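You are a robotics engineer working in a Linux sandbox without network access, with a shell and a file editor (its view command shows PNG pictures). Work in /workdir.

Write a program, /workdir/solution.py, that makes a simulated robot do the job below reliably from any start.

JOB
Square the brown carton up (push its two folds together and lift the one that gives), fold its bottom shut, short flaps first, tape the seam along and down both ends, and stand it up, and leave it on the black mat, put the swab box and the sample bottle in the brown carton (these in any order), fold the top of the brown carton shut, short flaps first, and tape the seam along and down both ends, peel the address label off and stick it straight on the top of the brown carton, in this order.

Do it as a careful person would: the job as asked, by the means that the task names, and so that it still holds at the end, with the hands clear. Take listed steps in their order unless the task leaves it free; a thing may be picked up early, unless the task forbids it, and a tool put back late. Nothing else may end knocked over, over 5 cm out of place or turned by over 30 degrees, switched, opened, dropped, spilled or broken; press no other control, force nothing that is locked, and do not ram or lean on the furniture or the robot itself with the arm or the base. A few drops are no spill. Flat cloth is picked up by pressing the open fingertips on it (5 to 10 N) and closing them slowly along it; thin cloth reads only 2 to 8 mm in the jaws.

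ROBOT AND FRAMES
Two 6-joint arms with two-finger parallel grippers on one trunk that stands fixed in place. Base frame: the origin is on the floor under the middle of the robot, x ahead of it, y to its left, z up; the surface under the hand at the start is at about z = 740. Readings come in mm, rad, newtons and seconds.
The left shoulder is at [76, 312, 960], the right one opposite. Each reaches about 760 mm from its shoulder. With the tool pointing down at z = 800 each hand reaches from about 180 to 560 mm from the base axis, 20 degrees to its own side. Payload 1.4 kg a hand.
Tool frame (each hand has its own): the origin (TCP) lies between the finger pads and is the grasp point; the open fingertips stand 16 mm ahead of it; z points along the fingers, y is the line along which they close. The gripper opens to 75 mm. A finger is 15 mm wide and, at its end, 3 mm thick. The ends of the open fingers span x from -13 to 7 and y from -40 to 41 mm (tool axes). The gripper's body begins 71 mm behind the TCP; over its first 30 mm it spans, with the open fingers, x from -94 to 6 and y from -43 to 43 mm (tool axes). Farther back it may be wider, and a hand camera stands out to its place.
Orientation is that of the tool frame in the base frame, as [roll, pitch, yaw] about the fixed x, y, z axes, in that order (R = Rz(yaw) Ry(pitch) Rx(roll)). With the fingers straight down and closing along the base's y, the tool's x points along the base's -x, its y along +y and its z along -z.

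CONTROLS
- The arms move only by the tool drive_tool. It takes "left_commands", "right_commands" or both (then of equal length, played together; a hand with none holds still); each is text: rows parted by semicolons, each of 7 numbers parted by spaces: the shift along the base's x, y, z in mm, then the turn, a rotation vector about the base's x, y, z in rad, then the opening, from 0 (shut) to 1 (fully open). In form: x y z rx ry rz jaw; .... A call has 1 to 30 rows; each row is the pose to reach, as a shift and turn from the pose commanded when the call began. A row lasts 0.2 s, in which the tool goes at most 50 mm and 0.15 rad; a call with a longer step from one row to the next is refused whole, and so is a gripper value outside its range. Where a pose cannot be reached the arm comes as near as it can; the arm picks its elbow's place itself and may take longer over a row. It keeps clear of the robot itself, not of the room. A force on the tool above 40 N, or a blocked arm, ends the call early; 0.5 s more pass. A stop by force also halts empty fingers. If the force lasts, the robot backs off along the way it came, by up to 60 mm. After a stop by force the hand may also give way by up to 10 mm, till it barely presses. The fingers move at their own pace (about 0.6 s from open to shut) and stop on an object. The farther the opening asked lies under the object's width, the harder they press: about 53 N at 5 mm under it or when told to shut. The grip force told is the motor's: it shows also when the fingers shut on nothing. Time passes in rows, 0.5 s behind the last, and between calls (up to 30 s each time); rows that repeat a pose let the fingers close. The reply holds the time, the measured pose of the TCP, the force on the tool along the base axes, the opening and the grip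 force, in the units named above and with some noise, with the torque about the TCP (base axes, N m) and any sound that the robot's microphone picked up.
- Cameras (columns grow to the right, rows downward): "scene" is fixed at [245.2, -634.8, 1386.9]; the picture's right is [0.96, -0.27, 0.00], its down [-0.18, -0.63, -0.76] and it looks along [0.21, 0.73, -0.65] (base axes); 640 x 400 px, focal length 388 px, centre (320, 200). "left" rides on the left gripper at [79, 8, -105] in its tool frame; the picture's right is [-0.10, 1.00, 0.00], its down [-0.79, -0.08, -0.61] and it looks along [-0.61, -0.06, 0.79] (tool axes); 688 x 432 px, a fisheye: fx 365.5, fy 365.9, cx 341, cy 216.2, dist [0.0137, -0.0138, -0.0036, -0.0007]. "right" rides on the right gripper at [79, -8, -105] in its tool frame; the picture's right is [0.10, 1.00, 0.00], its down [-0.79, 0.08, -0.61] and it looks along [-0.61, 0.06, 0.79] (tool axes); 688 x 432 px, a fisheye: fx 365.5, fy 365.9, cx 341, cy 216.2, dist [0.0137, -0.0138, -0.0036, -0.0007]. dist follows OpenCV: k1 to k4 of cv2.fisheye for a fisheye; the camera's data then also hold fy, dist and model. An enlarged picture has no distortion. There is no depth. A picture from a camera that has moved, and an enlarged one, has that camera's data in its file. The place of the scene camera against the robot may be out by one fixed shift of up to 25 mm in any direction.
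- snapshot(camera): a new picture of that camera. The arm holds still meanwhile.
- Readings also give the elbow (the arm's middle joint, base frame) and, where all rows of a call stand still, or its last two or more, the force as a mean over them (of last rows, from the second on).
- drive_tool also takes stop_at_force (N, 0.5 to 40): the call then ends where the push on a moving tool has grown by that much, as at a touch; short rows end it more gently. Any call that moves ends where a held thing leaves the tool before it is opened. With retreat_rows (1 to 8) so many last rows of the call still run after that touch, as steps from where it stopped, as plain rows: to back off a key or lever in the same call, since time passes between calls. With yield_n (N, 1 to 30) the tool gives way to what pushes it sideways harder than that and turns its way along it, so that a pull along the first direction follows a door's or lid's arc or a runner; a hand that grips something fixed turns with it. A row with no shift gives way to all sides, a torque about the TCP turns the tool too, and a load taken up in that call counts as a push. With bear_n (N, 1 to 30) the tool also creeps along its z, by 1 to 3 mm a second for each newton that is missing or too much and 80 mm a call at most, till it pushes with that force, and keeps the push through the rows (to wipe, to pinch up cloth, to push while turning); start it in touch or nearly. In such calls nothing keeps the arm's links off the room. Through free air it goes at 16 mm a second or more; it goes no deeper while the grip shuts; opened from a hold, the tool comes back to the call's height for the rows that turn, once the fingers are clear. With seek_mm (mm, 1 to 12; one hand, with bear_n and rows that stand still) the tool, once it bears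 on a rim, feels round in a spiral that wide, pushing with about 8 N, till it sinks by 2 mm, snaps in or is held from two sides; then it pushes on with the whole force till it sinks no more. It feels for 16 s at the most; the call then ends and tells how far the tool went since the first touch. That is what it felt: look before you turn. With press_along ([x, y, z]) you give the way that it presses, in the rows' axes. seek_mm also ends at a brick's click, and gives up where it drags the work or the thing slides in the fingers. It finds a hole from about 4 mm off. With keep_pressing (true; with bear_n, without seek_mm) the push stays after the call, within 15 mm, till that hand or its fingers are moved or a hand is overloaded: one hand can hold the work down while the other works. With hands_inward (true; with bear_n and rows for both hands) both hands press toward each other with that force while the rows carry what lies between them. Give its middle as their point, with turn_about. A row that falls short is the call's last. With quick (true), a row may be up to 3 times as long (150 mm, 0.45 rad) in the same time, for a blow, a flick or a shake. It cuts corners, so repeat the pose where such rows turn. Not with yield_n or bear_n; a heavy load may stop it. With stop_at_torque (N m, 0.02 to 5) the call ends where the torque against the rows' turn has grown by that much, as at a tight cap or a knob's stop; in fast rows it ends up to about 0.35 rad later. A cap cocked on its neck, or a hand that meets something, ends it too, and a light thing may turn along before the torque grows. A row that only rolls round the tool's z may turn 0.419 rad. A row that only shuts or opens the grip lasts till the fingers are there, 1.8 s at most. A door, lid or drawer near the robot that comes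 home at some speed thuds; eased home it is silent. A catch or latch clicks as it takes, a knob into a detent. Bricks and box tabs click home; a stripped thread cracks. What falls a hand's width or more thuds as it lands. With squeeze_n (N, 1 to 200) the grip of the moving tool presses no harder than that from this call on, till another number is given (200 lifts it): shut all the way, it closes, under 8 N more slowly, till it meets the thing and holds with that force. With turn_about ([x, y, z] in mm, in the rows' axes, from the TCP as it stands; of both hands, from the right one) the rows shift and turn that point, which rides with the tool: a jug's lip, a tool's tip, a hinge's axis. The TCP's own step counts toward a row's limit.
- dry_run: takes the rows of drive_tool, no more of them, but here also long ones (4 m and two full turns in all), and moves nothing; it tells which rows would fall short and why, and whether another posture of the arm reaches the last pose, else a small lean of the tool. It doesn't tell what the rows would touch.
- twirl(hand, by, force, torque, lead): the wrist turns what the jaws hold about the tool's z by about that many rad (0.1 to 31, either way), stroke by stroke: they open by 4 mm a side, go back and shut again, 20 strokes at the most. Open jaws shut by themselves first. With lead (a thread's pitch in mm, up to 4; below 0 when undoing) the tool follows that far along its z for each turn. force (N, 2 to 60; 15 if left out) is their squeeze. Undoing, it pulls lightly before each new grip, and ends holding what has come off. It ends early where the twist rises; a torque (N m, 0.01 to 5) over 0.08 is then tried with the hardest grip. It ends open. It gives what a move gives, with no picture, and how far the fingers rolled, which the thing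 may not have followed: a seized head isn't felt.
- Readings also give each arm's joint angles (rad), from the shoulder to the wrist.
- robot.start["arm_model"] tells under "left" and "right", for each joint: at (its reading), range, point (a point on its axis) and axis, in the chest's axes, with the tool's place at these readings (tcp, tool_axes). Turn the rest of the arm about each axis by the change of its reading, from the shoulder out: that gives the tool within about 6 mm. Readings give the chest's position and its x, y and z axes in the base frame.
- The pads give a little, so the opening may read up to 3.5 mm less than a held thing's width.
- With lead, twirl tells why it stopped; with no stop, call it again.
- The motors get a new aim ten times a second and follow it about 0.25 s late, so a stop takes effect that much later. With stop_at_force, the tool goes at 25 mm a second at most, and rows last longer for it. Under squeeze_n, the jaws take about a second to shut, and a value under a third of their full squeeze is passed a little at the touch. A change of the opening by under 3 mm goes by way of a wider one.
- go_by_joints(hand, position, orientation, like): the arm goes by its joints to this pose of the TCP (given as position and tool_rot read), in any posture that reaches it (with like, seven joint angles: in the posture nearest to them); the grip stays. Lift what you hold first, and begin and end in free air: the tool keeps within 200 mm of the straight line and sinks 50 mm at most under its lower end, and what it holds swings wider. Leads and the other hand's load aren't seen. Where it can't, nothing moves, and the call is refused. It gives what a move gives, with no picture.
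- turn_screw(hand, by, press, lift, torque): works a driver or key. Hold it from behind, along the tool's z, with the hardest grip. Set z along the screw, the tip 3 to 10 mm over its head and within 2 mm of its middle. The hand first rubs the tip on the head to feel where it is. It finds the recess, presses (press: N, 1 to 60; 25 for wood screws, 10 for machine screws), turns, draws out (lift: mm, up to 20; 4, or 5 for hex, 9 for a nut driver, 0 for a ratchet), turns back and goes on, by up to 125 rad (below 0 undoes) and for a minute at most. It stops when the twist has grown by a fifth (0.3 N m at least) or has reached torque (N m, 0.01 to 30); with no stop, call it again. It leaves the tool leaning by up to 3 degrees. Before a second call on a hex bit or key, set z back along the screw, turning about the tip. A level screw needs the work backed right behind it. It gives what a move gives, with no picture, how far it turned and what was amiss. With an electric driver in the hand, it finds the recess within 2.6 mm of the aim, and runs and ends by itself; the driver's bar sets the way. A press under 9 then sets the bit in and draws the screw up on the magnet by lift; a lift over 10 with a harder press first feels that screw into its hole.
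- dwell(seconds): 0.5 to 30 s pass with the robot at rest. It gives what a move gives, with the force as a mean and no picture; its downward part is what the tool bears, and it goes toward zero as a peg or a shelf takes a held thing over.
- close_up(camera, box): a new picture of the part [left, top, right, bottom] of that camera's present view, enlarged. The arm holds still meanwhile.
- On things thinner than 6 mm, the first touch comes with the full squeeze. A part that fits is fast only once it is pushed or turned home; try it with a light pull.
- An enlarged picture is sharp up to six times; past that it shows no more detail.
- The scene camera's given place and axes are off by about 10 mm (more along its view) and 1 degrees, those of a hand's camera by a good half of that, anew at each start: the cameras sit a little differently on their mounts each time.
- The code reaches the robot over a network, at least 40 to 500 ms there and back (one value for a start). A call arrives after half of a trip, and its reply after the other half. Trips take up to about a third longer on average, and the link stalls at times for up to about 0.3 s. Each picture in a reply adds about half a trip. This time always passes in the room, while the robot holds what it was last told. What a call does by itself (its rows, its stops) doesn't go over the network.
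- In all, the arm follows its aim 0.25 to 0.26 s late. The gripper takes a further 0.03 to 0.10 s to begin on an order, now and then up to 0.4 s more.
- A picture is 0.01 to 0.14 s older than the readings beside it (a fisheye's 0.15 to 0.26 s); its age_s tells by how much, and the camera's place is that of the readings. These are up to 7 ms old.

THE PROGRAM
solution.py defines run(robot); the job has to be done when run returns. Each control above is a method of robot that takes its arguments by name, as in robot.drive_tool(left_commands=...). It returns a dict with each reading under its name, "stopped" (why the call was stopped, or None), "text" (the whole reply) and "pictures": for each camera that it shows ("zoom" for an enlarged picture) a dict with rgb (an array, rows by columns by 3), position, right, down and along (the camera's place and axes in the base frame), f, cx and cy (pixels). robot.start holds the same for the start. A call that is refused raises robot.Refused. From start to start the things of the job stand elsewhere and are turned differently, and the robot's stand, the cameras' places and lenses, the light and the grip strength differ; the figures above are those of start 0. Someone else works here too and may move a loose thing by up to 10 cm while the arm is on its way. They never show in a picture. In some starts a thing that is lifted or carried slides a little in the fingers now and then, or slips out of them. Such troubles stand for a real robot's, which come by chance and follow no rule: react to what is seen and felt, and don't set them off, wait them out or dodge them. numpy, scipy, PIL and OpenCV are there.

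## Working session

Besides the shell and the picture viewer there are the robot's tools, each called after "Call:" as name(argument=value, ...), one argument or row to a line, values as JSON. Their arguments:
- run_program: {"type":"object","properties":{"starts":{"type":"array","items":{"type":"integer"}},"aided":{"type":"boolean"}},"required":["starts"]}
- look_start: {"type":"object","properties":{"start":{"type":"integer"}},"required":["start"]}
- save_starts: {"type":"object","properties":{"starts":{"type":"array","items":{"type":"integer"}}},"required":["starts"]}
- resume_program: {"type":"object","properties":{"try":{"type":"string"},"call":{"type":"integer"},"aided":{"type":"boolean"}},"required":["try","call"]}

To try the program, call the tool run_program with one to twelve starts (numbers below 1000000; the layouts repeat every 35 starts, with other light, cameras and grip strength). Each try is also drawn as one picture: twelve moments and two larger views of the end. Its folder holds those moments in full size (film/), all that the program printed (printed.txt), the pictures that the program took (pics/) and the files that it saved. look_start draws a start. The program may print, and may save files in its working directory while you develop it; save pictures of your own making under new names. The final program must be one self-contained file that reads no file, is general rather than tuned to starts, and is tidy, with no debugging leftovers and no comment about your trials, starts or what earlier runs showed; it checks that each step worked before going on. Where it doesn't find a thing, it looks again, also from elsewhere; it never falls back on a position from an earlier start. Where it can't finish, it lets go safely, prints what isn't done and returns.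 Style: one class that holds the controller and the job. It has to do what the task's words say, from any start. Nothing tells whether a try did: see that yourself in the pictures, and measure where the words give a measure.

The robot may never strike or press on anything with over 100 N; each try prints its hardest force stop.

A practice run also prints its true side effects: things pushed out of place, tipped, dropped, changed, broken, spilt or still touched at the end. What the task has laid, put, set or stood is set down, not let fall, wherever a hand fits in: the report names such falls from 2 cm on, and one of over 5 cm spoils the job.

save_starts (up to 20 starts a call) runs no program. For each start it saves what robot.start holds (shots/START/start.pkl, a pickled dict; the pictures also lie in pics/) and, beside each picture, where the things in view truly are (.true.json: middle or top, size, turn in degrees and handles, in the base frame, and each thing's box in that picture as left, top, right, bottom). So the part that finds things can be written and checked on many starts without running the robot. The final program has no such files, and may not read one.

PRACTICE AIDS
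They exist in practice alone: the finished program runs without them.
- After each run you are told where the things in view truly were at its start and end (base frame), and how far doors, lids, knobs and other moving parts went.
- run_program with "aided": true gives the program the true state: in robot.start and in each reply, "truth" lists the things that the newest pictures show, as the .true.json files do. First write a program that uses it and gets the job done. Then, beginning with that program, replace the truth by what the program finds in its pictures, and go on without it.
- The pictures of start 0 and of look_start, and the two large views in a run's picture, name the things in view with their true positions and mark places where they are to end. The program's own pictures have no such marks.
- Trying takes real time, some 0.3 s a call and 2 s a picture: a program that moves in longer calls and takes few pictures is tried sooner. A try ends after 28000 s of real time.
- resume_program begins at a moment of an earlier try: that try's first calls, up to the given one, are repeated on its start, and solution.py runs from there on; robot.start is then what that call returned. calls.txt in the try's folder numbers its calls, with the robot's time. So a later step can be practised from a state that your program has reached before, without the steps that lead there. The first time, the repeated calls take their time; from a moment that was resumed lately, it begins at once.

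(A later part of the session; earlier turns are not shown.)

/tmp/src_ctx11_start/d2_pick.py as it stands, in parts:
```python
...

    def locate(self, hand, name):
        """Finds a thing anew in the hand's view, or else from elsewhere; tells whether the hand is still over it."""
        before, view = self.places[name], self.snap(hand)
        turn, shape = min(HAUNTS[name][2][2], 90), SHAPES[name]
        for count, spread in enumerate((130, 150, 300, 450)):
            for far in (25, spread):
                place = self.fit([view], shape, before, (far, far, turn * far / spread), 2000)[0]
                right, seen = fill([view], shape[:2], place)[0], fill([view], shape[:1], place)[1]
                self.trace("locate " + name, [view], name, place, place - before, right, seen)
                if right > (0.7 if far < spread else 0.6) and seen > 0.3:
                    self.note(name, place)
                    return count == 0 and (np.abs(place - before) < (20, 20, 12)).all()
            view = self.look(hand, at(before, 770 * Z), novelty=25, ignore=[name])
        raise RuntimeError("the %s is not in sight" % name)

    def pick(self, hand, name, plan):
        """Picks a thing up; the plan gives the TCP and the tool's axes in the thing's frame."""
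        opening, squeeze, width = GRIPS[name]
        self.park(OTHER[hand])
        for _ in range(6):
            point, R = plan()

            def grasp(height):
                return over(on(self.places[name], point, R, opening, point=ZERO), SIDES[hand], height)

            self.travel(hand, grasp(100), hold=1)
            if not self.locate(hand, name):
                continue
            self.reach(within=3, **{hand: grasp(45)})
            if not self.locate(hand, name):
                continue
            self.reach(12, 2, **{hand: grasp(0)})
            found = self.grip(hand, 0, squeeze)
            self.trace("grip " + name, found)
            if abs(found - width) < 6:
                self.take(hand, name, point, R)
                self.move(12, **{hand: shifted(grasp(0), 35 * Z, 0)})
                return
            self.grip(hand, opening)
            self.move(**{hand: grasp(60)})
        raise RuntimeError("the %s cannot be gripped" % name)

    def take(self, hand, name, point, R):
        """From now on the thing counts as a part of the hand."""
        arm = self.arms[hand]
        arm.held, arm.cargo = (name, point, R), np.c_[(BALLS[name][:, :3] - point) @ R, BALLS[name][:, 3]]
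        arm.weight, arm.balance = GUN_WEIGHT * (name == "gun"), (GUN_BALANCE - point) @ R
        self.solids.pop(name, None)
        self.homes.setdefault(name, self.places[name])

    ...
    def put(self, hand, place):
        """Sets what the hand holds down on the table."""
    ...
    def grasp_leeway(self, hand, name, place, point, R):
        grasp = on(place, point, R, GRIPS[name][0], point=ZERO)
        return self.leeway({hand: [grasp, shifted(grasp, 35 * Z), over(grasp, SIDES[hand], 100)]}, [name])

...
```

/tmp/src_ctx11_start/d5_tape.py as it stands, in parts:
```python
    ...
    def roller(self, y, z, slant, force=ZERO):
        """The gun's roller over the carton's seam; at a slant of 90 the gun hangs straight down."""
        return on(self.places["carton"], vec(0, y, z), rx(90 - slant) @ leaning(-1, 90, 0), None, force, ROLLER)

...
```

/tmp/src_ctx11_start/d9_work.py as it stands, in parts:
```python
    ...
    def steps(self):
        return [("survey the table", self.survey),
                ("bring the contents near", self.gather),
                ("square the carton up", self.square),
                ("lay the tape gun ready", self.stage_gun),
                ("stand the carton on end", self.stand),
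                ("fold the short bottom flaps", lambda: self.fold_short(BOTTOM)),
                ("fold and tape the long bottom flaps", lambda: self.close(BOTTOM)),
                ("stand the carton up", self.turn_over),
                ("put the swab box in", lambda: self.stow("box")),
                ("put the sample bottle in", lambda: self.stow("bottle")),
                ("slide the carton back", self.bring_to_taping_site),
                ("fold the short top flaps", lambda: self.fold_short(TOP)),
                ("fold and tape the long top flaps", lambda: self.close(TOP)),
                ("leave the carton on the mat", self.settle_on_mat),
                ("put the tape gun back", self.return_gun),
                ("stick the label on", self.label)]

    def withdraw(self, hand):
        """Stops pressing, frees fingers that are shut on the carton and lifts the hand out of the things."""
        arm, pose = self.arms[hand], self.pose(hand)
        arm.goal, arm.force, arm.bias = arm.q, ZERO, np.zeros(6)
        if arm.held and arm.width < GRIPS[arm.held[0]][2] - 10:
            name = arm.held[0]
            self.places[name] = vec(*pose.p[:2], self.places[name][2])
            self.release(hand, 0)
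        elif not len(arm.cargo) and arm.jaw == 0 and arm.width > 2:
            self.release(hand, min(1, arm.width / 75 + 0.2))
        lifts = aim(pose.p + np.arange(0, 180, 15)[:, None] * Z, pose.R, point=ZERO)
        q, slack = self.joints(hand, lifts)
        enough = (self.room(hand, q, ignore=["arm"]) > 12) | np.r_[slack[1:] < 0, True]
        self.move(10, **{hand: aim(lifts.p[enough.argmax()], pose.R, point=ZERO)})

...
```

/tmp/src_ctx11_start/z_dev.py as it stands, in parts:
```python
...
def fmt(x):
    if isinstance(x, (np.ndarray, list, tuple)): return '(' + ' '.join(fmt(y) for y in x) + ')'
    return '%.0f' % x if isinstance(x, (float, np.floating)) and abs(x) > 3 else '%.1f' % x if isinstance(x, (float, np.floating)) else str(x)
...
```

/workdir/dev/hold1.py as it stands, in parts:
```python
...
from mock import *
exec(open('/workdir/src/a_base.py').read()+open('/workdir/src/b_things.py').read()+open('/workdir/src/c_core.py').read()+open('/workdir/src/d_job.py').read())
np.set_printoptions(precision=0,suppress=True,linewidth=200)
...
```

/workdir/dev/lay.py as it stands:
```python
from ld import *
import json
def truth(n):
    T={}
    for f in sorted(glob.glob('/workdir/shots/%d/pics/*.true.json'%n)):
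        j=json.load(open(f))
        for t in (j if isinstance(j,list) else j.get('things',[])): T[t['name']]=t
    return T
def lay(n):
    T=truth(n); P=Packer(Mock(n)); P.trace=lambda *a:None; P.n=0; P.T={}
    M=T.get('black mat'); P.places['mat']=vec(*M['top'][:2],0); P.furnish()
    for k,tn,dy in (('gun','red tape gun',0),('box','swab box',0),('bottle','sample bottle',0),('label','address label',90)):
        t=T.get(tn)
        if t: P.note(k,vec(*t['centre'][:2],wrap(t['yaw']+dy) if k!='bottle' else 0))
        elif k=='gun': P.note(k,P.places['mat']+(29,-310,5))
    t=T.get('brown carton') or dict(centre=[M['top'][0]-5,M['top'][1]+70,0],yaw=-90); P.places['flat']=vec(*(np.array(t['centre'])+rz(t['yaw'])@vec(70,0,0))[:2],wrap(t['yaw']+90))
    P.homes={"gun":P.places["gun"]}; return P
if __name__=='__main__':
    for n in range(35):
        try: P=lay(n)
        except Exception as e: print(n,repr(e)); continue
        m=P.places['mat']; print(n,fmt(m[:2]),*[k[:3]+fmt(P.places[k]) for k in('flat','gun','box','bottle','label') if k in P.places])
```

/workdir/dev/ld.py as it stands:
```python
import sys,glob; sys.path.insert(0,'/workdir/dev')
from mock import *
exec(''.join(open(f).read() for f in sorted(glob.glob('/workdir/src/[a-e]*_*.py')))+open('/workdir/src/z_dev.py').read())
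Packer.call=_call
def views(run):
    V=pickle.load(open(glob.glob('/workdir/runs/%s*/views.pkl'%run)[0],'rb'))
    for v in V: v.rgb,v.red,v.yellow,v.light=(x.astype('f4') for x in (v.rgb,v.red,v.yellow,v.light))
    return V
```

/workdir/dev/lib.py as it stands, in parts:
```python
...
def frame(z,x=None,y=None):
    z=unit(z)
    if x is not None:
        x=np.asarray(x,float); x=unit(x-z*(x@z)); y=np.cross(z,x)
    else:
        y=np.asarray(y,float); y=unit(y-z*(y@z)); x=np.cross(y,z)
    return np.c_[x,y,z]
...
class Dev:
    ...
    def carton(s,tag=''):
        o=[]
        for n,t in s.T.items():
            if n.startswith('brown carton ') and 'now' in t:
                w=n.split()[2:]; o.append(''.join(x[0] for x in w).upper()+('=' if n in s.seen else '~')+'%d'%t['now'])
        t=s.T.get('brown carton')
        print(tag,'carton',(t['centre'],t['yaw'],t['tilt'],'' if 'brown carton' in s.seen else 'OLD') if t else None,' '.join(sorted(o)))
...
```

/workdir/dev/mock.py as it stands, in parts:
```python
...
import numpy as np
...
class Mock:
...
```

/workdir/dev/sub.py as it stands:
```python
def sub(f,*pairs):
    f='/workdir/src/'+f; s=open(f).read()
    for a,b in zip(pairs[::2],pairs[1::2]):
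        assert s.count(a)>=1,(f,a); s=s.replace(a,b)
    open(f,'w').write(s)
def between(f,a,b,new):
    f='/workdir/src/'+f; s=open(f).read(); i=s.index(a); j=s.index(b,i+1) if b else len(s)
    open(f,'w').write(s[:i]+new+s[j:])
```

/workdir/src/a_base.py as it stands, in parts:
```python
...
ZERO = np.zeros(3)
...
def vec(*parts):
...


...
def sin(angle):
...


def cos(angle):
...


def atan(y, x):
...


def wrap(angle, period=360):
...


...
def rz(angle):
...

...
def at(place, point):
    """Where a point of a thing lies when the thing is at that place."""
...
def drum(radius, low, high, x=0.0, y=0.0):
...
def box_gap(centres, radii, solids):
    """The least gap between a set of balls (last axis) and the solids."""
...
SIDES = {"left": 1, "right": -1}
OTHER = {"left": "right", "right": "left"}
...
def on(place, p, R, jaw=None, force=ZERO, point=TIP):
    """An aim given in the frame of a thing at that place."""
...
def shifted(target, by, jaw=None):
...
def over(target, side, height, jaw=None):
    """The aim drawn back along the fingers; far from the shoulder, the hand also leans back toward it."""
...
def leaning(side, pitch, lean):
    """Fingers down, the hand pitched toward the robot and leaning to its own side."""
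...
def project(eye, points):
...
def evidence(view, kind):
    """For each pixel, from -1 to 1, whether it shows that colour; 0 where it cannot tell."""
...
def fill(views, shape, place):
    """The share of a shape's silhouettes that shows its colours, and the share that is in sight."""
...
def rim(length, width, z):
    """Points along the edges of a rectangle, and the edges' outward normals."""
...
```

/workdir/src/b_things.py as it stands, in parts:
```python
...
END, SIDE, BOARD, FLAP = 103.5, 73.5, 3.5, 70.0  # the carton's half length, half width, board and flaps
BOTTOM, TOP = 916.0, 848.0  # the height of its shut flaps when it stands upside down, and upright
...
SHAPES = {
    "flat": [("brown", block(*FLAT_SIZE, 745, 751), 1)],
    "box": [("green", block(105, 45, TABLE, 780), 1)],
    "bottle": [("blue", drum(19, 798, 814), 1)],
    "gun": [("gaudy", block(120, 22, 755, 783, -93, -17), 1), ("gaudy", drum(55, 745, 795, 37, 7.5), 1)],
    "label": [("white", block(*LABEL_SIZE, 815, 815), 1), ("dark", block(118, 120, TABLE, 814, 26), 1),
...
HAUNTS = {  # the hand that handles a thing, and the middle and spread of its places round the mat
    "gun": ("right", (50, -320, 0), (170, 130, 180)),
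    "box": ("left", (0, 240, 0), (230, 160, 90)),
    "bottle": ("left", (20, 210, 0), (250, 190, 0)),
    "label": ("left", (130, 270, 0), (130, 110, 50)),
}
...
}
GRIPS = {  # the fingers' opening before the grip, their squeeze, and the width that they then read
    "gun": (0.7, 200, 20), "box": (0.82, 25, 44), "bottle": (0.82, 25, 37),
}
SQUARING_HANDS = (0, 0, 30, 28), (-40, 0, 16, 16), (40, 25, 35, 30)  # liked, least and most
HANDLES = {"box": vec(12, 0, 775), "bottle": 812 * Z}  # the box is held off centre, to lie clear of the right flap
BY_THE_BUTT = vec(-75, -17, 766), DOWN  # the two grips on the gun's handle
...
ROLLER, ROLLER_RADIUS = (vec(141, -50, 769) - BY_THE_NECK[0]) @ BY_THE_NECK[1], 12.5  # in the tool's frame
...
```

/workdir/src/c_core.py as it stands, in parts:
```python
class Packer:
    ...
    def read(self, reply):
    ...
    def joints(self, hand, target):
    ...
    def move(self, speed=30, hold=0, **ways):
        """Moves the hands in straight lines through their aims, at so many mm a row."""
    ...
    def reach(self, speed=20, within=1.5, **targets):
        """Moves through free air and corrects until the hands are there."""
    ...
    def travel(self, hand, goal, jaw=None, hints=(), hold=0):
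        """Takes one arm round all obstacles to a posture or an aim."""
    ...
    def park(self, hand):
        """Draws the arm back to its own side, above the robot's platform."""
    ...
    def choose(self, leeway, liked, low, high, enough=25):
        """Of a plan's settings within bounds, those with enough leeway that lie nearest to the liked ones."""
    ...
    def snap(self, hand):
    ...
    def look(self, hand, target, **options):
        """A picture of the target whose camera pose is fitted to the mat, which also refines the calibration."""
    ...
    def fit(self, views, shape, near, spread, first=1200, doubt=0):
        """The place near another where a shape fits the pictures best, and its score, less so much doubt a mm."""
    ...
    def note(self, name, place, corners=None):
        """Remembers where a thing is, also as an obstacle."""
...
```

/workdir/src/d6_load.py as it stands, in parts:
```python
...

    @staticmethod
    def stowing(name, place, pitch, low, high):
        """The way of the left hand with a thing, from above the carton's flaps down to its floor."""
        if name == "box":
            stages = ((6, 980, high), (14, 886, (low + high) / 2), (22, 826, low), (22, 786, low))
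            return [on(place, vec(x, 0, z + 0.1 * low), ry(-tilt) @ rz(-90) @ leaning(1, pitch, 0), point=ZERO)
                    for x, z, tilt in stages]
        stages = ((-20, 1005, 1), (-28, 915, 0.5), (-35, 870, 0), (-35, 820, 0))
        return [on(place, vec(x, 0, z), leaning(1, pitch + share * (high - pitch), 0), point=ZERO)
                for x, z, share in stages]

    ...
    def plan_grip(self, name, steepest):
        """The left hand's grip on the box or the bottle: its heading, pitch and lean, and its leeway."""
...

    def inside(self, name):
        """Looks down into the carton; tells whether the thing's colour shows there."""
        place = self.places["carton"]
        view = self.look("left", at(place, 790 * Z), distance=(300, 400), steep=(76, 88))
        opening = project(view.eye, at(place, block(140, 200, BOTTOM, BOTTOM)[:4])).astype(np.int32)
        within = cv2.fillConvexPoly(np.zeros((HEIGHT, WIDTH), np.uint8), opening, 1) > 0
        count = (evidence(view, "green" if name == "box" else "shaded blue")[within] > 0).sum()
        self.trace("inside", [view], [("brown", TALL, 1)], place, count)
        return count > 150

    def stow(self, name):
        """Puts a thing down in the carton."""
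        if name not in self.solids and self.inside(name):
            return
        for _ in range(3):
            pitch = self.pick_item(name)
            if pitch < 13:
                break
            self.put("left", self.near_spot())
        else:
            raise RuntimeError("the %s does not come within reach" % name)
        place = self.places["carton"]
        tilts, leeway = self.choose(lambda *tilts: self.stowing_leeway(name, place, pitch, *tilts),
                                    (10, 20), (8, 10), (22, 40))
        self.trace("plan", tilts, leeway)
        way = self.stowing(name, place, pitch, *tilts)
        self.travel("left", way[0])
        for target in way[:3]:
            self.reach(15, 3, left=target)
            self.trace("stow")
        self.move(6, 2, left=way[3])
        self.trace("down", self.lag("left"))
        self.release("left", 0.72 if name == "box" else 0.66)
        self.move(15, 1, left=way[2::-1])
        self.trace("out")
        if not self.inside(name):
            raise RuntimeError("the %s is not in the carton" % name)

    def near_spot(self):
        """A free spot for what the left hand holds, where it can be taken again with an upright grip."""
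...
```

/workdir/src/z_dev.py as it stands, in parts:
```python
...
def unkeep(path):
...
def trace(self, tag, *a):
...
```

```bash
cd /workdir && python3 - <<'EOF'
exec(open('/workdir/dev/sub.py').read())
sub('b_things.py','''GRIPS = {  # the fingers' opening before the grip, their squeeze, and the width that they then read
    "gun": (0.7, 200, 20), "box": (0.82, 25, 44), "bottle": (0.82, 25, 37),
}''','''GRIPS = {  # the fingers' least opening before the grip, their squeeze, and the widths that they may then read
    "gun": (0.7, 200, (15, 27)), "box": (0.8, 25, (39, 54)), "bottle": (0.75, 25, (32, 41)),
}''','''HANDLES = {"box": vec(12, 0, 775), "bottle": 812 * Z}  # the box is held off centre, to lie clear of the right flap''',
'''HANDLES = {"box": (12, 775), "bottle": (0, 816)}  # the box is held off centre, to lie clear of the right flap''')
between('d2_pick.py','    def locate','    def take','''    def locate(self, hand, name):
        """Finds a thing anew in the hand's view, or else from elsewhere; tells whether the hand is still over it."""
        before, view = self.places[name], self.snap(hand)
        turn, shape = min(HAUNTS[name][2][2], 90), SHAPES[name]
        for count, spread in enumerate((130, 150, 300, 450)):
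            for far in (25, spread):
                place = self.fit([view], shape, before, (far, far, turn * far / spread), 2000, 0.001)[0]
                right, seen = fill([view], shape[:2], place)[0], fill([view], shape[:1], place)[1]
                self.trace("locate " + name, [view], name, place, place - before, right, seen)
                if right > (0.75 if far < spread else 0.6) and seen > 0.3:
                    self.note(name, place)
                    return count == 0 and (np.abs(place - before) < (20, 20, 12)).all()
            view = self.look(hand, at(before, 770 * Z), novelty=25, ignore=[name])
        raise RuntimeError("the %s is not in sight" % name)

    def pick(self, hand, name, plan):
        """Picks a thing up; the plan gives the TCP and the tool's axes in the thing's frame."""
        narrow, squeeze, (least, most) = GRIPS[name]
        self.park(OTHER[hand])
        for _ in range(6):
            point, R = plan()
            leeway = self.grasp_leeway(hand, name, self.places[name], point, R)
            opening = narrow + np.clip((leeway - 4) / 37.5, 0, 0.2)
            if leeway < -8:
                raise RuntimeError("there is no room to grip the %s" % name)

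            def grasp(height):
                return over(on(self.places[name], point, R, opening, point=ZERO), SIDES[hand], height)

            self.travel(hand, grasp(100), hold=1)
            if not self.locate(hand, name):
                continue
            self.reach(within=3, **{hand: grasp(48)})
            if not self.locate(hand, name):
                continue
            self.reach(within=2.5, **{hand: grasp(36)})
            self.reach(9, 2.5, **{hand: grasp(0)})
            width = self.grip(hand, 0, squeeze)
            self.trace("grip " + name, width, leeway)
            if least < width < most:
                self.take(hand, name, point, R)
                self.move(12, **{hand: shifted(grasp(0), 35 * Z, 0)})
                return
            self.grip(hand, opening)
            self.move(**{hand: grasp(60)})
        raise RuntimeError("the %s cannot be gripped" % name)

''')
between('d6_load.py','    @staticmethod\n    def item_grip','    def inside','''    def plan_grip(self, name, free):
        """The left hand's grip on the box or the bottle, and its leeway; unless free, one that suits the carton."""
        place, (off, height) = self.places[name], HANDLES[name]
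        toward = wrap(atan(place[1] - 300, place[0] - 60) - place[2])

        def grip(heading, pitch, lean, along):
            return vec(along * cos(heading), along * sin(heading), height), rz(heading) @ leaning(1, pitch, lean)

        def plan(heading, pitch, turn, lean, along):
            return self.choose(lambda *settings: self.grasp_leeway("left", name, place, *grip(*settings)),
                               (heading, pitch, 0, off), (heading - turn, 0, -lean, off - 1.8 * along),
                               (heading + turn, 60 if free else 12, lean, off + along), 12)

        if name == "bottle":
            plans = [plan(toward, 10, 100, 0, 0)]
        else:
            plans = [plan(heading, 0, 0, 16 * free, 26 * free)
                     for heading in sorted((0, 180), key=lambda heading: abs(wrap(heading - toward)))]
        settings, leeway = max(plans, key=lambda plan: min(plan[1], 10))
        self.trace("plan", name, free, settings, leeway)
        return grip(*settings), leeway

    def fetch(self, *names):
        """Moves to a handier spot what cannot be gripped upright where it stands."""
        for name in names:
            if self.plan_grip(name, False)[1] < 3:
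                self.pick("left", name, lambda: self.plan_grip(name, True)[0])
                self.put("left", self.near_spot())

''')
between('d6_load.py','        for _ in range(3):\n            pitch = self.pick_item','        tilts, leeway','''        self.fetch(name)
        self.pick("left", name, lambda: self.plan_grip(name, False)[0])
        place, pitch = self.places["carton"], np.degrees(np.arcsin(-self.arms["left"].held[2][2, 0]))
''')
sub('d6_load.py','(-35, 870, 0), (-35, 820, 0))','(-35, 874, 0), (-35, 824, 0))','((-20, 1005, 1), (-28, 915, 0.5),','((-20, 1008, 1), (-28, 919, 0.5),')
sub('d9_work.py','self.gather)','lambda: self.fetch(*HANDLES))','arm.width < GRIPS[arm.held[0]][2] - 10','arm.width < GRIPS[arm.held[0]][2][0] - 4')
EOF
cat > /tmp/t.py <<'EOF'
exec(open('/workdir/dev/lay.py').read().split("if __name__")[0])
for n in range(35):
    P=lay(n); P.note('carton',P.places['flat'],SHAPES['flat'][0][1]); o=[]
    for h in SIDES: P.arms[h].q=P.arms[h].goal=vec(10*SIDES[h],-22,118,74,0,0)
    P.trace=lambda *a:o.append(fmt(a[3])+fmt(a[4]))
    for k in HANDLES:
        if k not in P.places: continue
        o.append('|'+k+fmt(P.places[k]))
        if P.plan_grip(k,False)[1]<3:
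            g,l=P.plan_grip(k,True); P.take('left',k,*g); P.trace=lambda *a:o.append('spot'+fmt(a[1])+fmt(a[2])); s=P.near_spot(); P.arms['left'].cargo=np.zeros((0,4)); P.note(k,s); P.trace=lambda *a:o.append(fmt(a[3])+fmt(a[4]))
        else: o[-2:]=['|ok'+o[-1].split(')')[1]]
    print(n,*o)
EOF
cd dev && python3 /tmp/t.py
```

```text
Traceback (most recent call last):
  File "/tmp/t.py", line 1, in <module>
    exec(open('/workdir/dev/lay.py').read().split("if __name__")[0])
    ~~~~^^^^^^^^^^^^^^^^^^^^^^^^^^^^^^^^^^^^^^^^^^^^^^^^^^^^^^^^^^^^
  File "<string>", line 1, in <module>
ModuleNotFoundError: No module named 'ld'
```

```bash
cd /workdir && sed -i '1s|.*|exec(open("/workdir/dev/ld.py").read())|' dev/lay.py && python3 /tmp/t.py
```

```text
0 |box(465 234 28) (0.0 4 0.0 12)-0.4 (0.0 10 1.3 3)12 spot(429 230 -43)25 |ok46
1 |box(481 223 -66) (0.0 0.0 0.0 12)2.0 (0.0 9 -4 -0.9)12 spot(477 195 -81)21 |ok50
2 |ok39 |ok33
3 |ok12 |ok12
4 |ok9 |ok50
5 |box(492 224 73) (0.0 0.0 0.0 12)-8 (180 0.0 5 38)12 spot(476 195 84)24 |ok50
6 |ok16 |ok31
7 |ok50 |ok34
8 |box(503 287 88) (0.0 5 0.0 12)-8 (180 0.0 -16 17)-2.3 spot(452 280 93)25 |ok47
9 |ok12 |ok50
10 |box(549 243 3.0) (0.0 5 0.0 12)-8 (0.0 10 -1.2 -4)12 spot(484 278 60)25 |ok50
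11 |ok4 |ok48
12 |ok48 |ok50
13 |ok7 |ok39
14 |box(442 217 22) (0.0 0.0 0.0 12)-8 (0.0 15 2.7 -9)12 spot(415 230 81)25 |ok45
15 |box(504 291 -150) (180 2.9 0.0 12)2.9 (180 12 -1.2 5)12 spot(477 286 -74)26 |ok50
16 |ok12 |ok47
17 |ok50 |ok12
18 |ok12 |ok34
19 |box(556 161 86) (180 0.6 0.0 12)-8 (180 0.0 -10 38)12 spot(384 148 95)14 |ok44
20 |ok12 |ok28
21 |box(476 294 -137) (180 0.0 0.0 12)-8 (180 15 3 -9)12 spot(432 331 -72)25 |ok38
22 |ok13 |ok34
23 |box(476 222 102) (0.0 0.0 0.0 12)-2.7 (180 9 -16 -31)9 spot(420 248 -85)25 |ok50
24 |box(399 324 91) (0.0 0.0 0.0 12)-8 (0.0 1.5 16 15)-1.3 spot(371 368 123)10 |ok42
25 |ok31 |bottle(659 -56 0.0) (-30 12 0.0 0.0)-684 (-30 55 0.0 0.0)12 spot(488 95 13)18
26 |ok10 |ok34
27 |box(466 238 -100) (180 1.8 0.0 12)-7 (0.0 1.6 -16 9)2.4 spot(425 195 -95)22 |ok50
28 |ok21 |ok12
29 |box(442 225 -18) (0.0 0.0 0.0 12)-8 (0.0 13 -2.4 -6)12 spot(415 228 77)26 |ok47
30 |box(462 241 83) (180 0.1 0.0 12)0.7 (0.0 12 13 6)10 spot(419 232 69)25 |ok47
31 |box(420 348 -89) (180 9 0.0 12)-13 (180 37 4 38)9 spot(333 295 -106)25 |ok34
32 |ok23 |bottle(677 172 0.0) (-11 12 0.0 0.0)-398 (0.4 47 0.0 0.0)7 spot(393 313 42)22
33 |ok8 |ok50
34 |box(510 328 146) (180 3 0.0 12)-2.9 (180 10 -1.9 -0.8)12 spot(493 331 -70)26 |ok50
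```

```bash
cd /workdir && cat > /tmp/t.py <<'EOF'
exec(open('/workdir/dev/lay.py').read().split("if __name__")[0])
o=[]
for n in range(35):
    P=lay(n)
    if 'label' not in P.places or 'box' not in P.places: continue
    pts=at(P.places['box'],rim(105,45,813)[0]); b=at(P.places['bottle'],drum(23,813,813)) if 'bottle' in P.places else pts+999
    o.append('%d:%d,%d,%d'%(n,box_gap(pts,0,P.solids['label'][1:]),box_gap(pts,0,P.solids['label'][:1]),box_gap(b,0,P.solids['label'])))
print(*o)
EOF
python3 /tmp/t.py
```

```text
0:11,35,189 1:25,46,138 2:82,106,201 3:126,150,37 4:33,57,196 5:-2,21,114 6:58,82,225 7:84,108,225 8:6,29,146 9:6,30,143 10:-2,17,190 11:20,42,121 12:166,182,59 13:23,47,151 14:-2,18,159 15:18,42,170 16:59,83,133 17:161,176,66 18:48,72,199 19:5,28,107 20:108,132,32 21:4,28,210 22:47,70,204 23:11,31,168 24:8,32,92 25:74,98,77 26:14,38,137 27:15,38,138 28:118,142,24 29:-1,22,158 30:24,47,166 31:14,34,203 32:58,81,19 33:25,49,181 34:13,37,165
```

```bash
cd /workdir && python3 - <<'EOF'
exec(open('/workdir/dev/sub.py').read())
sub('d2_pick.py','''                self.move(12, **{hand: shifted(grasp(0), 35 * Z, 0)})
''','''                lifts = 33 * Z + np.vstack([ZERO, rz(np.arange(0, 360, 45)) @ (20 * X)])
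                room = self.room(hand, self.joints(hand, shifted(grasp(0), lifts))[0])
                self.move(12, **{hand: shifted(grasp(0), lifts[np.minimum(room, 10).argmax()], 0)})
''')
EOF
grep -n -B1 'plan tape' runs/082_start[058]/log.txt | cut -c1-170; ls runs/082_start5/v*see* runs/082_start0/v*see* | sed 's/runs.082_//' | tr '\n' ' '
```

```text
runs/082_start0/log.txt-111-220 see (454 -56 4) 0 (622) (1.0 0.8) C=[382 -53 863] y-89 t90 BB=90 FB=90 LB=90 LW=87 RB=90
runs/082_start0/log.txt:112:220 plan tape (200 60 48)
--
runs/082_start0/log.txt-115-224 see (452 -54 1.9) 0 (549 490) (1.0 0.7) C=[382 -53 863] y-89 t90 BB=90 FB=90 LB=90 LW=87 RB=90
runs/082_start0/log.txt:116:224 plan tape (200 60 56)
--
runs/082_start0/log.txt-128-247 see (454 -42 0.6) 0 (868 816) (1.0 0.9) C=[524 -37 794] y-91 t90 BB=90 FB~90 LB=90 LW=87 RB=90
runs/082_start0/log.txt:129:247 plan tape (0 0 0)
--
runs/082_start0/log.txt-270-504 see (441 -47 1.9) 0 (475) (1.0 0.7) C=[512 -39 794] y-89 t90 BB=90 BT=90 FB~90 FT=90 LB~89 LT=90 LW=87 RB=89 RT=91
runs/082_start0/log.txt:271:504 plan tape (198 90 0)
--
runs/082_start5/log.txt-107-201 see (464 -64 5) 0 (528) (0.9 0.8) C=[392 -66 863] y-86 t90 BB=90 FB=90 LB=91 LW=89 RB=91
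runs/082_start5/log.txt:108:201 plan tape (126 62 56)
--
runs/082_start5/log.txt-141-265 see (465 -63 5) 0 (514) (1.0 0.8) C=[394 -69 863] y-85 t90 BB=90 FB=90 LB=91 LW=89 RB=91
runs/082_start5/log.txt:142:265 plan tape (164 60 62)
--
runs/082_start5/log.txt-145-269 see (465 -64 4) 0 (539 488) (1.0 0.8) C=[394 -69 863] y-85 t90 BB=90 FB=90 LB=91 LW=89 RB=91
runs/082_start5/log.txt:146:269 plan tape (202 60 10)
--
runs/082_start5/log.txt-158-292 see (457 -40 7) 0 (844 786) (1.0 0.9) C=[526 -29 794] y-84 t90 BB~90 FB~90 LB=91 LW=89 RB=90
runs/082_start5/log.txt:159:292 plan tape (0 0 0)
--
runs/082_start8/log.txt-93-177 see (465 -76 7) 0 (543) (1.0 0.8) C=[392 -80 863] y-85 t90 BB=90 FB=90 LB=92 LW=88 RB=91
runs/082_start8/log.txt:94:177 plan tape (200 60 56)
--
runs/082_start8/log.txt-97-181 see (464 -76 6) 0 (550 482) (1.0 0.8) C=[392 -81 863] y-85 t90 BB=90 FB=90 LB=92 LW=88 RB=91
runs/082_start8/log.txt:98:181 plan tape (200 60 54)
--
runs/082_start8/log.txt-110-205 see (457 -33 5) 0 (819 752) (1.0 0.9) C=[527 -24 794] y-86 t90 BB=90 FB~90 LB=90 LW=88 RB=90
runs/082_start8/log.txt:111:205 plan tape (0 0 0)
start0/v08_see.jpg start0/v09_see.jpg start0/v10_see.jpg start0/v23_see.jpg start0/v26_see.jpg start0/v27_see.jpg start0/v28_see.jpg start0/v29_see.jpg start0/v42_see.jpg start0/v43_see.jpg start0/v44_see.jpg start0/v45_see.jpg start0/v46_see.jpg start0/v47_see.jpg start0/v60_see.jpg start0/v67_see.jpg start0/v68_see.jpg start0/v72_see.jpg start5/v09_see.jpg start5/v10_see.jpg start5/v11_see.jpg start5/v14_see.jpg start5/v15_see.jpg start5/v18_see.jpg start5/v19_see.jpg start5/v20_see.jpg start5/v21_see.jpg 
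```

```bash
cd /workdir && cat > dev/tapeev.py <<'EOF'
exec(open('/workdir/dev/ld.py').read())
rows=[]
for a in sys.argv[1:]:
    f,top=a.split(':'); top=float(top)
    d=unkeep(glob.glob('/workdir/runs/'+f+'*.pkl')[0]); ims=[]
    for v in d.V:
        im=v.rgb[...,::-1].clip(0,255).astype('u1').copy(); im[v.hidden]//=2
        em=cv2.cvtColor(((v.red+v.yellow)*200).clip(0,255).astype('u1'),cv2.COLOR_GRAY2BGR); em[evidence(v,'gaudy')>0,0]=0
        for x in (-8,8):
            cv2.polylines(em,[project(v.eye,at(d.place,np.array([(x,END,top-60),(x,END,top),(x,-END,top),(x,-END,top-60)]))).round().astype('i4')],False,(255,0,0))
        c=project(v.eye,at(d.place,(top-30)*Z)).astype(int).clip((170,140),(830,480)); s=np.s_[c[1]-140:c[1]+140,c[0]-170:c[0]+170]
        ims+=[im[s],em[s]]
    rows.append(np.hstack(ims))
cv2.imwrite('/workdir/view/a.png',np.vstack(rows))
EOF
python3 dev/tapeev.py 082_start5/k14:916 082_start5/k18:916 082_start5/k19:916 082_start0/k60:848
```

```text
(no output)
```

View /workdir/view/a.png

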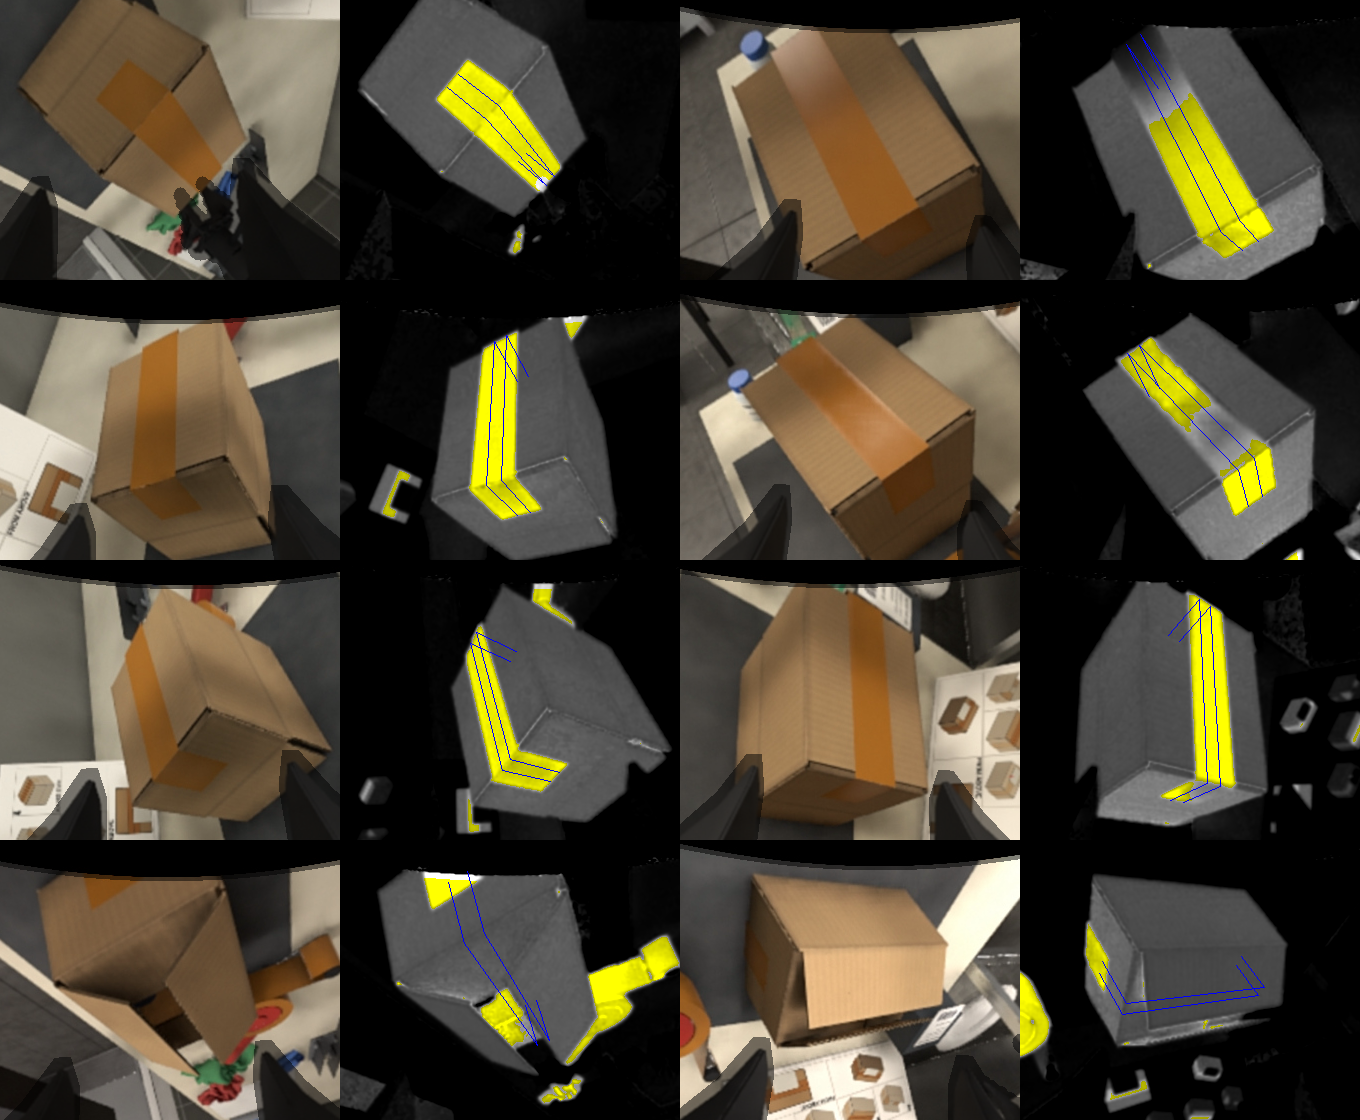

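```bash
cd /workdir && python3 dev/tapeev.py 082_start0/k67:848 082_start0/k68:848 082_start0/k72:848; sed -n '/^45[5-9] grip gun/,/^504 plan/p' runs/082_start0/log.txt | sed -E 's/[BFLR][BT][=~](89|90|91) ?//g; s/ t90//; s/LW.[0-9]+ ?//' | cut -c1-190; sed -n '/DONE 11/,/^417/p' runs/082_start0/log.txt | grep -v ' fold ' | sed -E 's/[BFLR][B][=~](89|90|91) ?//g; s/ t90//; s/LW.[0-9]+ ?//'| cut -c1-190
```

```text
455 grip gun 22 l(221 337 981) F(1 0 0) r(515 -336 749) F(-1 0 2) C=[512 -39 794] y-89 BT=52 FT=53 LT~88 
460 hold (-1.1 -0.9 5) l(444 -46 843) F(2 0 21) r(469 -314 951) F(-1 0 -2) C=[512 -39 794] y-89 FT=88 
461 roll -136 792 62 (0.8 -2.6 -0.2) (0.4 0.0)  l(444 -46 843) F(2 -1 20) r(469 -300 944) F(2 0 -5) C=[512 -39 794] y-89 FT=88 
462 roll -136 792 62 (0.2 -0.2 -0.2) (0.1 0.0)  l(444 -46 843) F(1 -1 21) r(468 -302 945) F(-1 0 -3) C=[512 -39 794] y-89 FT=88 
463 roll -116 792 62 (-2.1 -7 -9) (0.5 0.7) heard: rip l(444 -46 843) F(1 0 20) r(470 -281 949) F(1 -7 -5) C=[512 -39 794] y-89 FT=88 
464 roll -116 812 62 (-4 -7 -6) (0.3 1.4)  l(444 -46 843) F(2 0 21) r(469 -281 966) F(0 -5 -6) C=[512 -39 794] y-89 FT=88 
465 roll -116 792 62 (-2.4 -7 -5) (-0.1 1.5) heard: rip l(444 -46 843) F(2 0 21) r(466 -283 944) F(1 -7 -1) C=[512 -39 794] y-89 FT=88 
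466 roll -116 812 62 (-2.5 -8 0.2) (-0.1 1.3) heard: rip l(443 -46 843) F(2 0 21) r(467 -282 959) F(-4 -6 -1) C=[512 -39 794] y-89 FT=88 
467 roll -116 835 62 (-4 -8 -2.5) (0.0 2.1) heard: rip l(443 -46 843) F(1 0 20) r(467 -281 985) F(0 -6 -5) C=[512 -39 794] y-89 FT=88 
468 roll -118 848 62 (4 0.4 14) (-0.2 0.1)  l(444 -46 843) F(2 0 20) r(463 -285 987) F(1 0 -7) C=[512 -39 794] y-89 FT=88 
469 roll -118 870 62 (-0.8 1.5 6) (-0.1 0.1)  l(444 -46 843) F(2 -1 20) r(468 -286 1017) F(0 1 -6) C=[512 -39 794] y-89 FT=88 
470 roll -90 870 62 (-0.7 -2.3 2.6) (0.2 0.1)  l(443 -46 843) F(1 0 20) r(468 -254 1020) F(-2 -1 -4) C=[512 -39 794] y-89 
471 roll -88 860 62 (4 7 11) (0.0 -0.9) heard: rip l(443 -46 842) F(2 0 20) r(466 -256 1006) F(-1 -1 2) C=[512 -39 794] y-89 
472 roll -58 860 62 (4 -1.0 11) (1.1 -0.8) heard: rip l(443 -46 842) F(1 -1 19) r(467 -219 1005) F(-2 -1 2) C=[512 -39 794] y-89 
475 roll -28 860 75 (6 -7 10) (1.4 -1.3) heard: rip l(238 396 1017) F(0 -1 -1) r(465 -149 1026) F(1 -1 -1) C=[512 -39 794] y-89 
476 roll 1.5 860 90 (-0.4 -8 10) (1.5 -0.9) heard: rip l(238 396 1017) F(2 0 0) r(467 -73 1041) F(-4 -3 0) C=[512 -39 794] y-89 
477 roll 32 860 105 (-9 -13 10) (1.3 -0.1) heard: rip l(238 396 1017) F(1 0 1) r(470 5 1045) F(-2 -2 1) C=[512 -39 794] y-89 
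478 roll 62 860 120 (-10 -7 9) (1.1 1.0) heard: rip l(238 396 1017) F(1 0 0) r(465 76 1038) F(-1 -3 4) C=[512 -39 794] y-89 
479 roll 92 860 130 (-10 -1.8 8) (1.2 0.8) heard: rip l(238 396 1017) F(1 0 0) r(463 133 1027) F(-1 -1 5) C=[512 -39 794] y-89 
480 roll 94 866 135 (-0.3 15 4) (0.2 0.0)  l(238 396 1017) F(1 0 0) r(456 144 1021) F(-2 -4 -4) C=[512 -39 794] y-89 
481 roll 126 866 140 (-2.0 3 0.5) (-0.0 -0.1)  l(238 396 1017) F(0 0 0) r(457 201 1014) F(1 0 -5) C=[512 -39 794] y-89 
482 roll 126 838 150 (-0.8 2.9 -2.5) (0.1 -0.1)  l(238 396 1017) F(1 0 0) r(455 227 964) F(1 2 -4) C=[512 -39 794] y-89 
482 plan 150 (-0.2 0.4 -40 35 -0.1) 47
485 hold (6 -5 6) l(436 -42 842) F(0 1 22) r(455 227 962) F(-1 -1 -4) C=[512 -39 794] y-89 
486 roll 116 835 150 (4 6 0.3) (-1.2 -0.5) heard: rip l(436 -42 841) F(-1 1 22) r(455 216 955) F(0 8 -4) C=[512 -39 794] y-89 
487 roll 116 820 150 (1.6 6 0.4) (-1.1 -0.5) heard: rip l(436 -42 841) F(-1 0 21) r(457 215 940) F(-1 3 -3) C=[512 -39 794] y-89 
488 roll 116 803 150 (0.3 6 1.0) (-1.0 -0.5) heard: rip l(436 -42 841) F(0 0 22) r(458 215 924) F(-3 0 -2) C=[512 -39 794] y-89 
489 roll 130 803 150 (-3 1.4 -1.8) (-0.2 0.2)  l(436 -42 841) F(0 1 22) r(457 231 930) F(3 8 -5) C=[512 -39 794] y-89 
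   [492] heard: snap
500 put gun (523 -284 61) l(238 395 1017) F(0 0 0) r(505 -333 817) F(3 0 -1) C=[512 -39 794] y-89 
504 see (441 -47 1.9) 0 (475) (1.0 0.7) C=[512 -39 794] y-89 
504 plan tape (198 90 0)
370 see (456 -42 6) 1 (564 630 596 554 520 531) (0.8 0.8) C=[525 -28 794] y-86 LT=82 RT=91
370 plan right (53 22 37 16) 17
374 brace (-0.2 2.4 -2.8) l(396 19 840) F(-2 1 2) r(546 22 944) F(6 2 0) C=[525 -28 794] y-86 LT=90 RT=91
393 see (447 -40 4) 3 (490 521 489 578 539 532) (0.9 0.9) C=[517 -33 794] y-87 FT=52 LT=88 RT=91
393 plan right (22 16 38 24) 17
393 plan left (22 40 35 0.6) 28
397 held (11 6 12) l(345 -25 945) F(0 1 2) r(474 -21 838) F(2 0 25) C=[517 -33 794] y-87 FT=90 LT=90 RT=91
408 off l(420 -17 931) F(1 -1 0) r(473 -20 932) F(5 2 0) C=[512 -40 794] y-89 BT=52 FT=53 LT=88 RT=91
413 see (443 -47 2.9) 4 (515 555 628 609 682 666) (0.9 0.9) C=[512 -40 794] y-89 BT=52 FT=53 LT=88 RT=91
417 locate gun (519 -291 62) (-4 -7 0.8) 0.8 1.0 C=[512 -40 794] y-89 BT=52 FT=53 LT~88 RT=91
```

View /workdir/view/a.png

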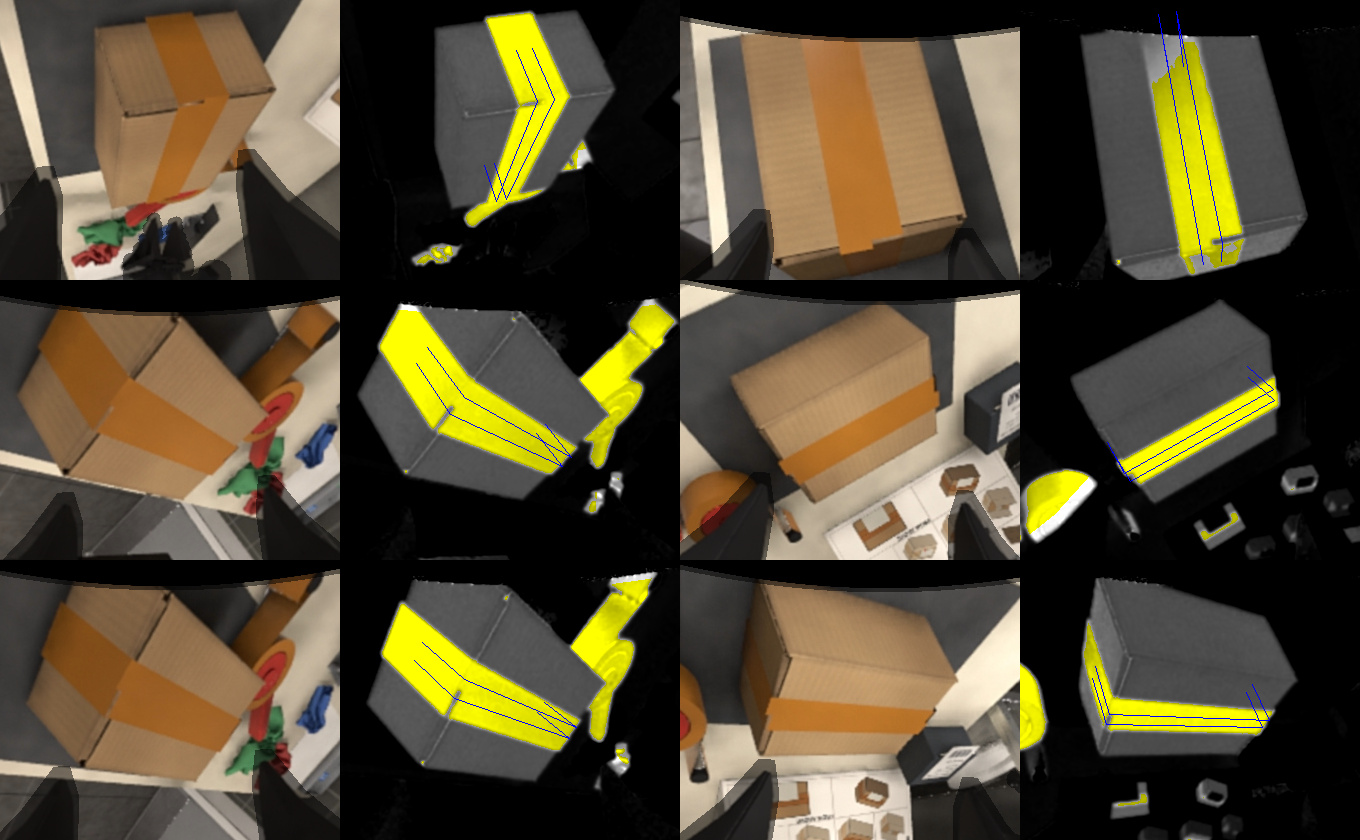

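```bash
cd /workdir && cat > /tmp/t.py <<'EOF'
exec(open('/workdir/dev/lay.py').read().split("if __name__")[0])
P=lay(0)
def sl(place,top):
    P.places['carton']=place; level=top+ROLLER_RADIUS; S=np.arange(170,134,-5.)
    s=np.min([P.joints('right',P.roller(END+y,z,S))[1] for y,z in ((22,top-10),(27,top-45),(12,top-45))],0)
    o=min(P.joints('right',P.roller(y,z,a))[1] for y,z,a in ((-END-45,top-50,62),(-END-12,top-56,62),(-END,level+10,62),(45-END,level,62),(75-END,level,75),(0,level,90),(32,level,105),(62,level,120),(END-12,level,130),(END+22,level+5,140),(END+37,top-40,135),(END+57,top+60,110)))
    return '%3d/%3d'%(s.max(),o)
for top in (BOTTOM,TOP):
  for yaw in (-3,3,9):
    print(top,yaw,' x=380..520')
    for y in (-130,-90,-50,-10): print('  %4d'%y,*[sl(vec(x,y,yaw),top) for x in range(380,521,20)])
EOF
python3 /tmp/t.py
```

```text
916.0 -3  x=380..520
  -130  15/  7  17/  9  19/ 12  22/ 16  24/ 19  25/ 23  27/ 27  29/ 28
   -90  14/  5  16/  7  18/ 10  20/ 14  21/ 17  23/ 14  23/  3  12/ -7
   -50  12/  4  14/  7  16/  2  14/ -6   5/-15  -4/-25 -14/-36 -26/-47
   -10  -3/-26 -10/-33 -18/-40 -26/-49 -35/-58 -45/-68 -56/-79 -68/-91
916.0 3  x=380..520
  -130  19/ 12  21/ 15  23/ 18  25/ 22  28/ 26  30/ 29  32/ 31  33/ 32
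   -90  17/  9  19/ 12  21/ 16  24/ 19  26/ 23  27/ 27  29/ 29  31/ 24
   -50  16/  8  18/ 11  20/ 14  22/ 18  24/ 15  26/  6  16/ -3   6/-13
   -10  15/  1  16/ -4  10/-10   3/-18  -4/-26 -13/-35 -23/-44 -33/-55
916.0 9  x=380..520
  -130  22/ 17  25/ 21  27/ 24  29/ 28  32/ 31  34/ 32  36/ 33  38/ 34
   -90  21/ 14  23/ 18  25/ 22  28/ 26  30/ 29  32/ 31  34/ 32  36/ 33
   -50  20/ 13  22/ 16  24/ 20  26/ 24  28/ 27  30/ 29  32/ 29  34/ 20
   -10  19/ 12  21/ 16  23/ 19  25/ 12  25/  6  18/ -1   9/-10   0/-19
848.0 -3  x=380..520
  -130  15/ -2  17/  1  19/  3  22/  4  24/  6  25/  7  27/  9  29/ 11
   -90  14/ -5  16/ -1  18/  2  20/  4  21/  5  23/  7  25/  8  27/ 10
   -50  12/ -6  14/ -2  16/  1  18/  4  20/  2  10/ -7   0/-18 -11/-29
   -10  10/ -8   3/-15  -3/-22 -12/-31 -21/-40 -31/-50 -42/-61 -54/-73
848.0 3  x=380..520
  -130  19/  3  21/  4  23/  5  25/  7  28/  8  30/ 10  32/ 12  33/ 14
   -90  17/  0  19/  3  21/  4  24/  6  26/  7  27/  9  29/ 11  31/ 13
   -50  16/  0  18/  3  20/  4  22/  5  24/  7  26/  9  27/ 11  21/  4
   -10  15/  0  17/  3  19/  4  17/  0   9/ -8   0/-17  -8/-26 -19/-37
848.0 9  x=380..520
  -130  22/  5  25/  6  27/  8  29/ 10  31/ 11  33/ 13  34/ 16  36/ 18
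   -90  21/  4  23/  5  25/  7  28/  8  30/ 10  32/ 12  34/ 14  36/ 17
   -50  20/  3  22/  5  24/  6  26/  8  28/ 10  30/ 12  32/ 14  34/ 16
   -10  19/  3  21/  4  23/  6  25/  8  27/  9  28/ 11  24/  7  15/ -1
```

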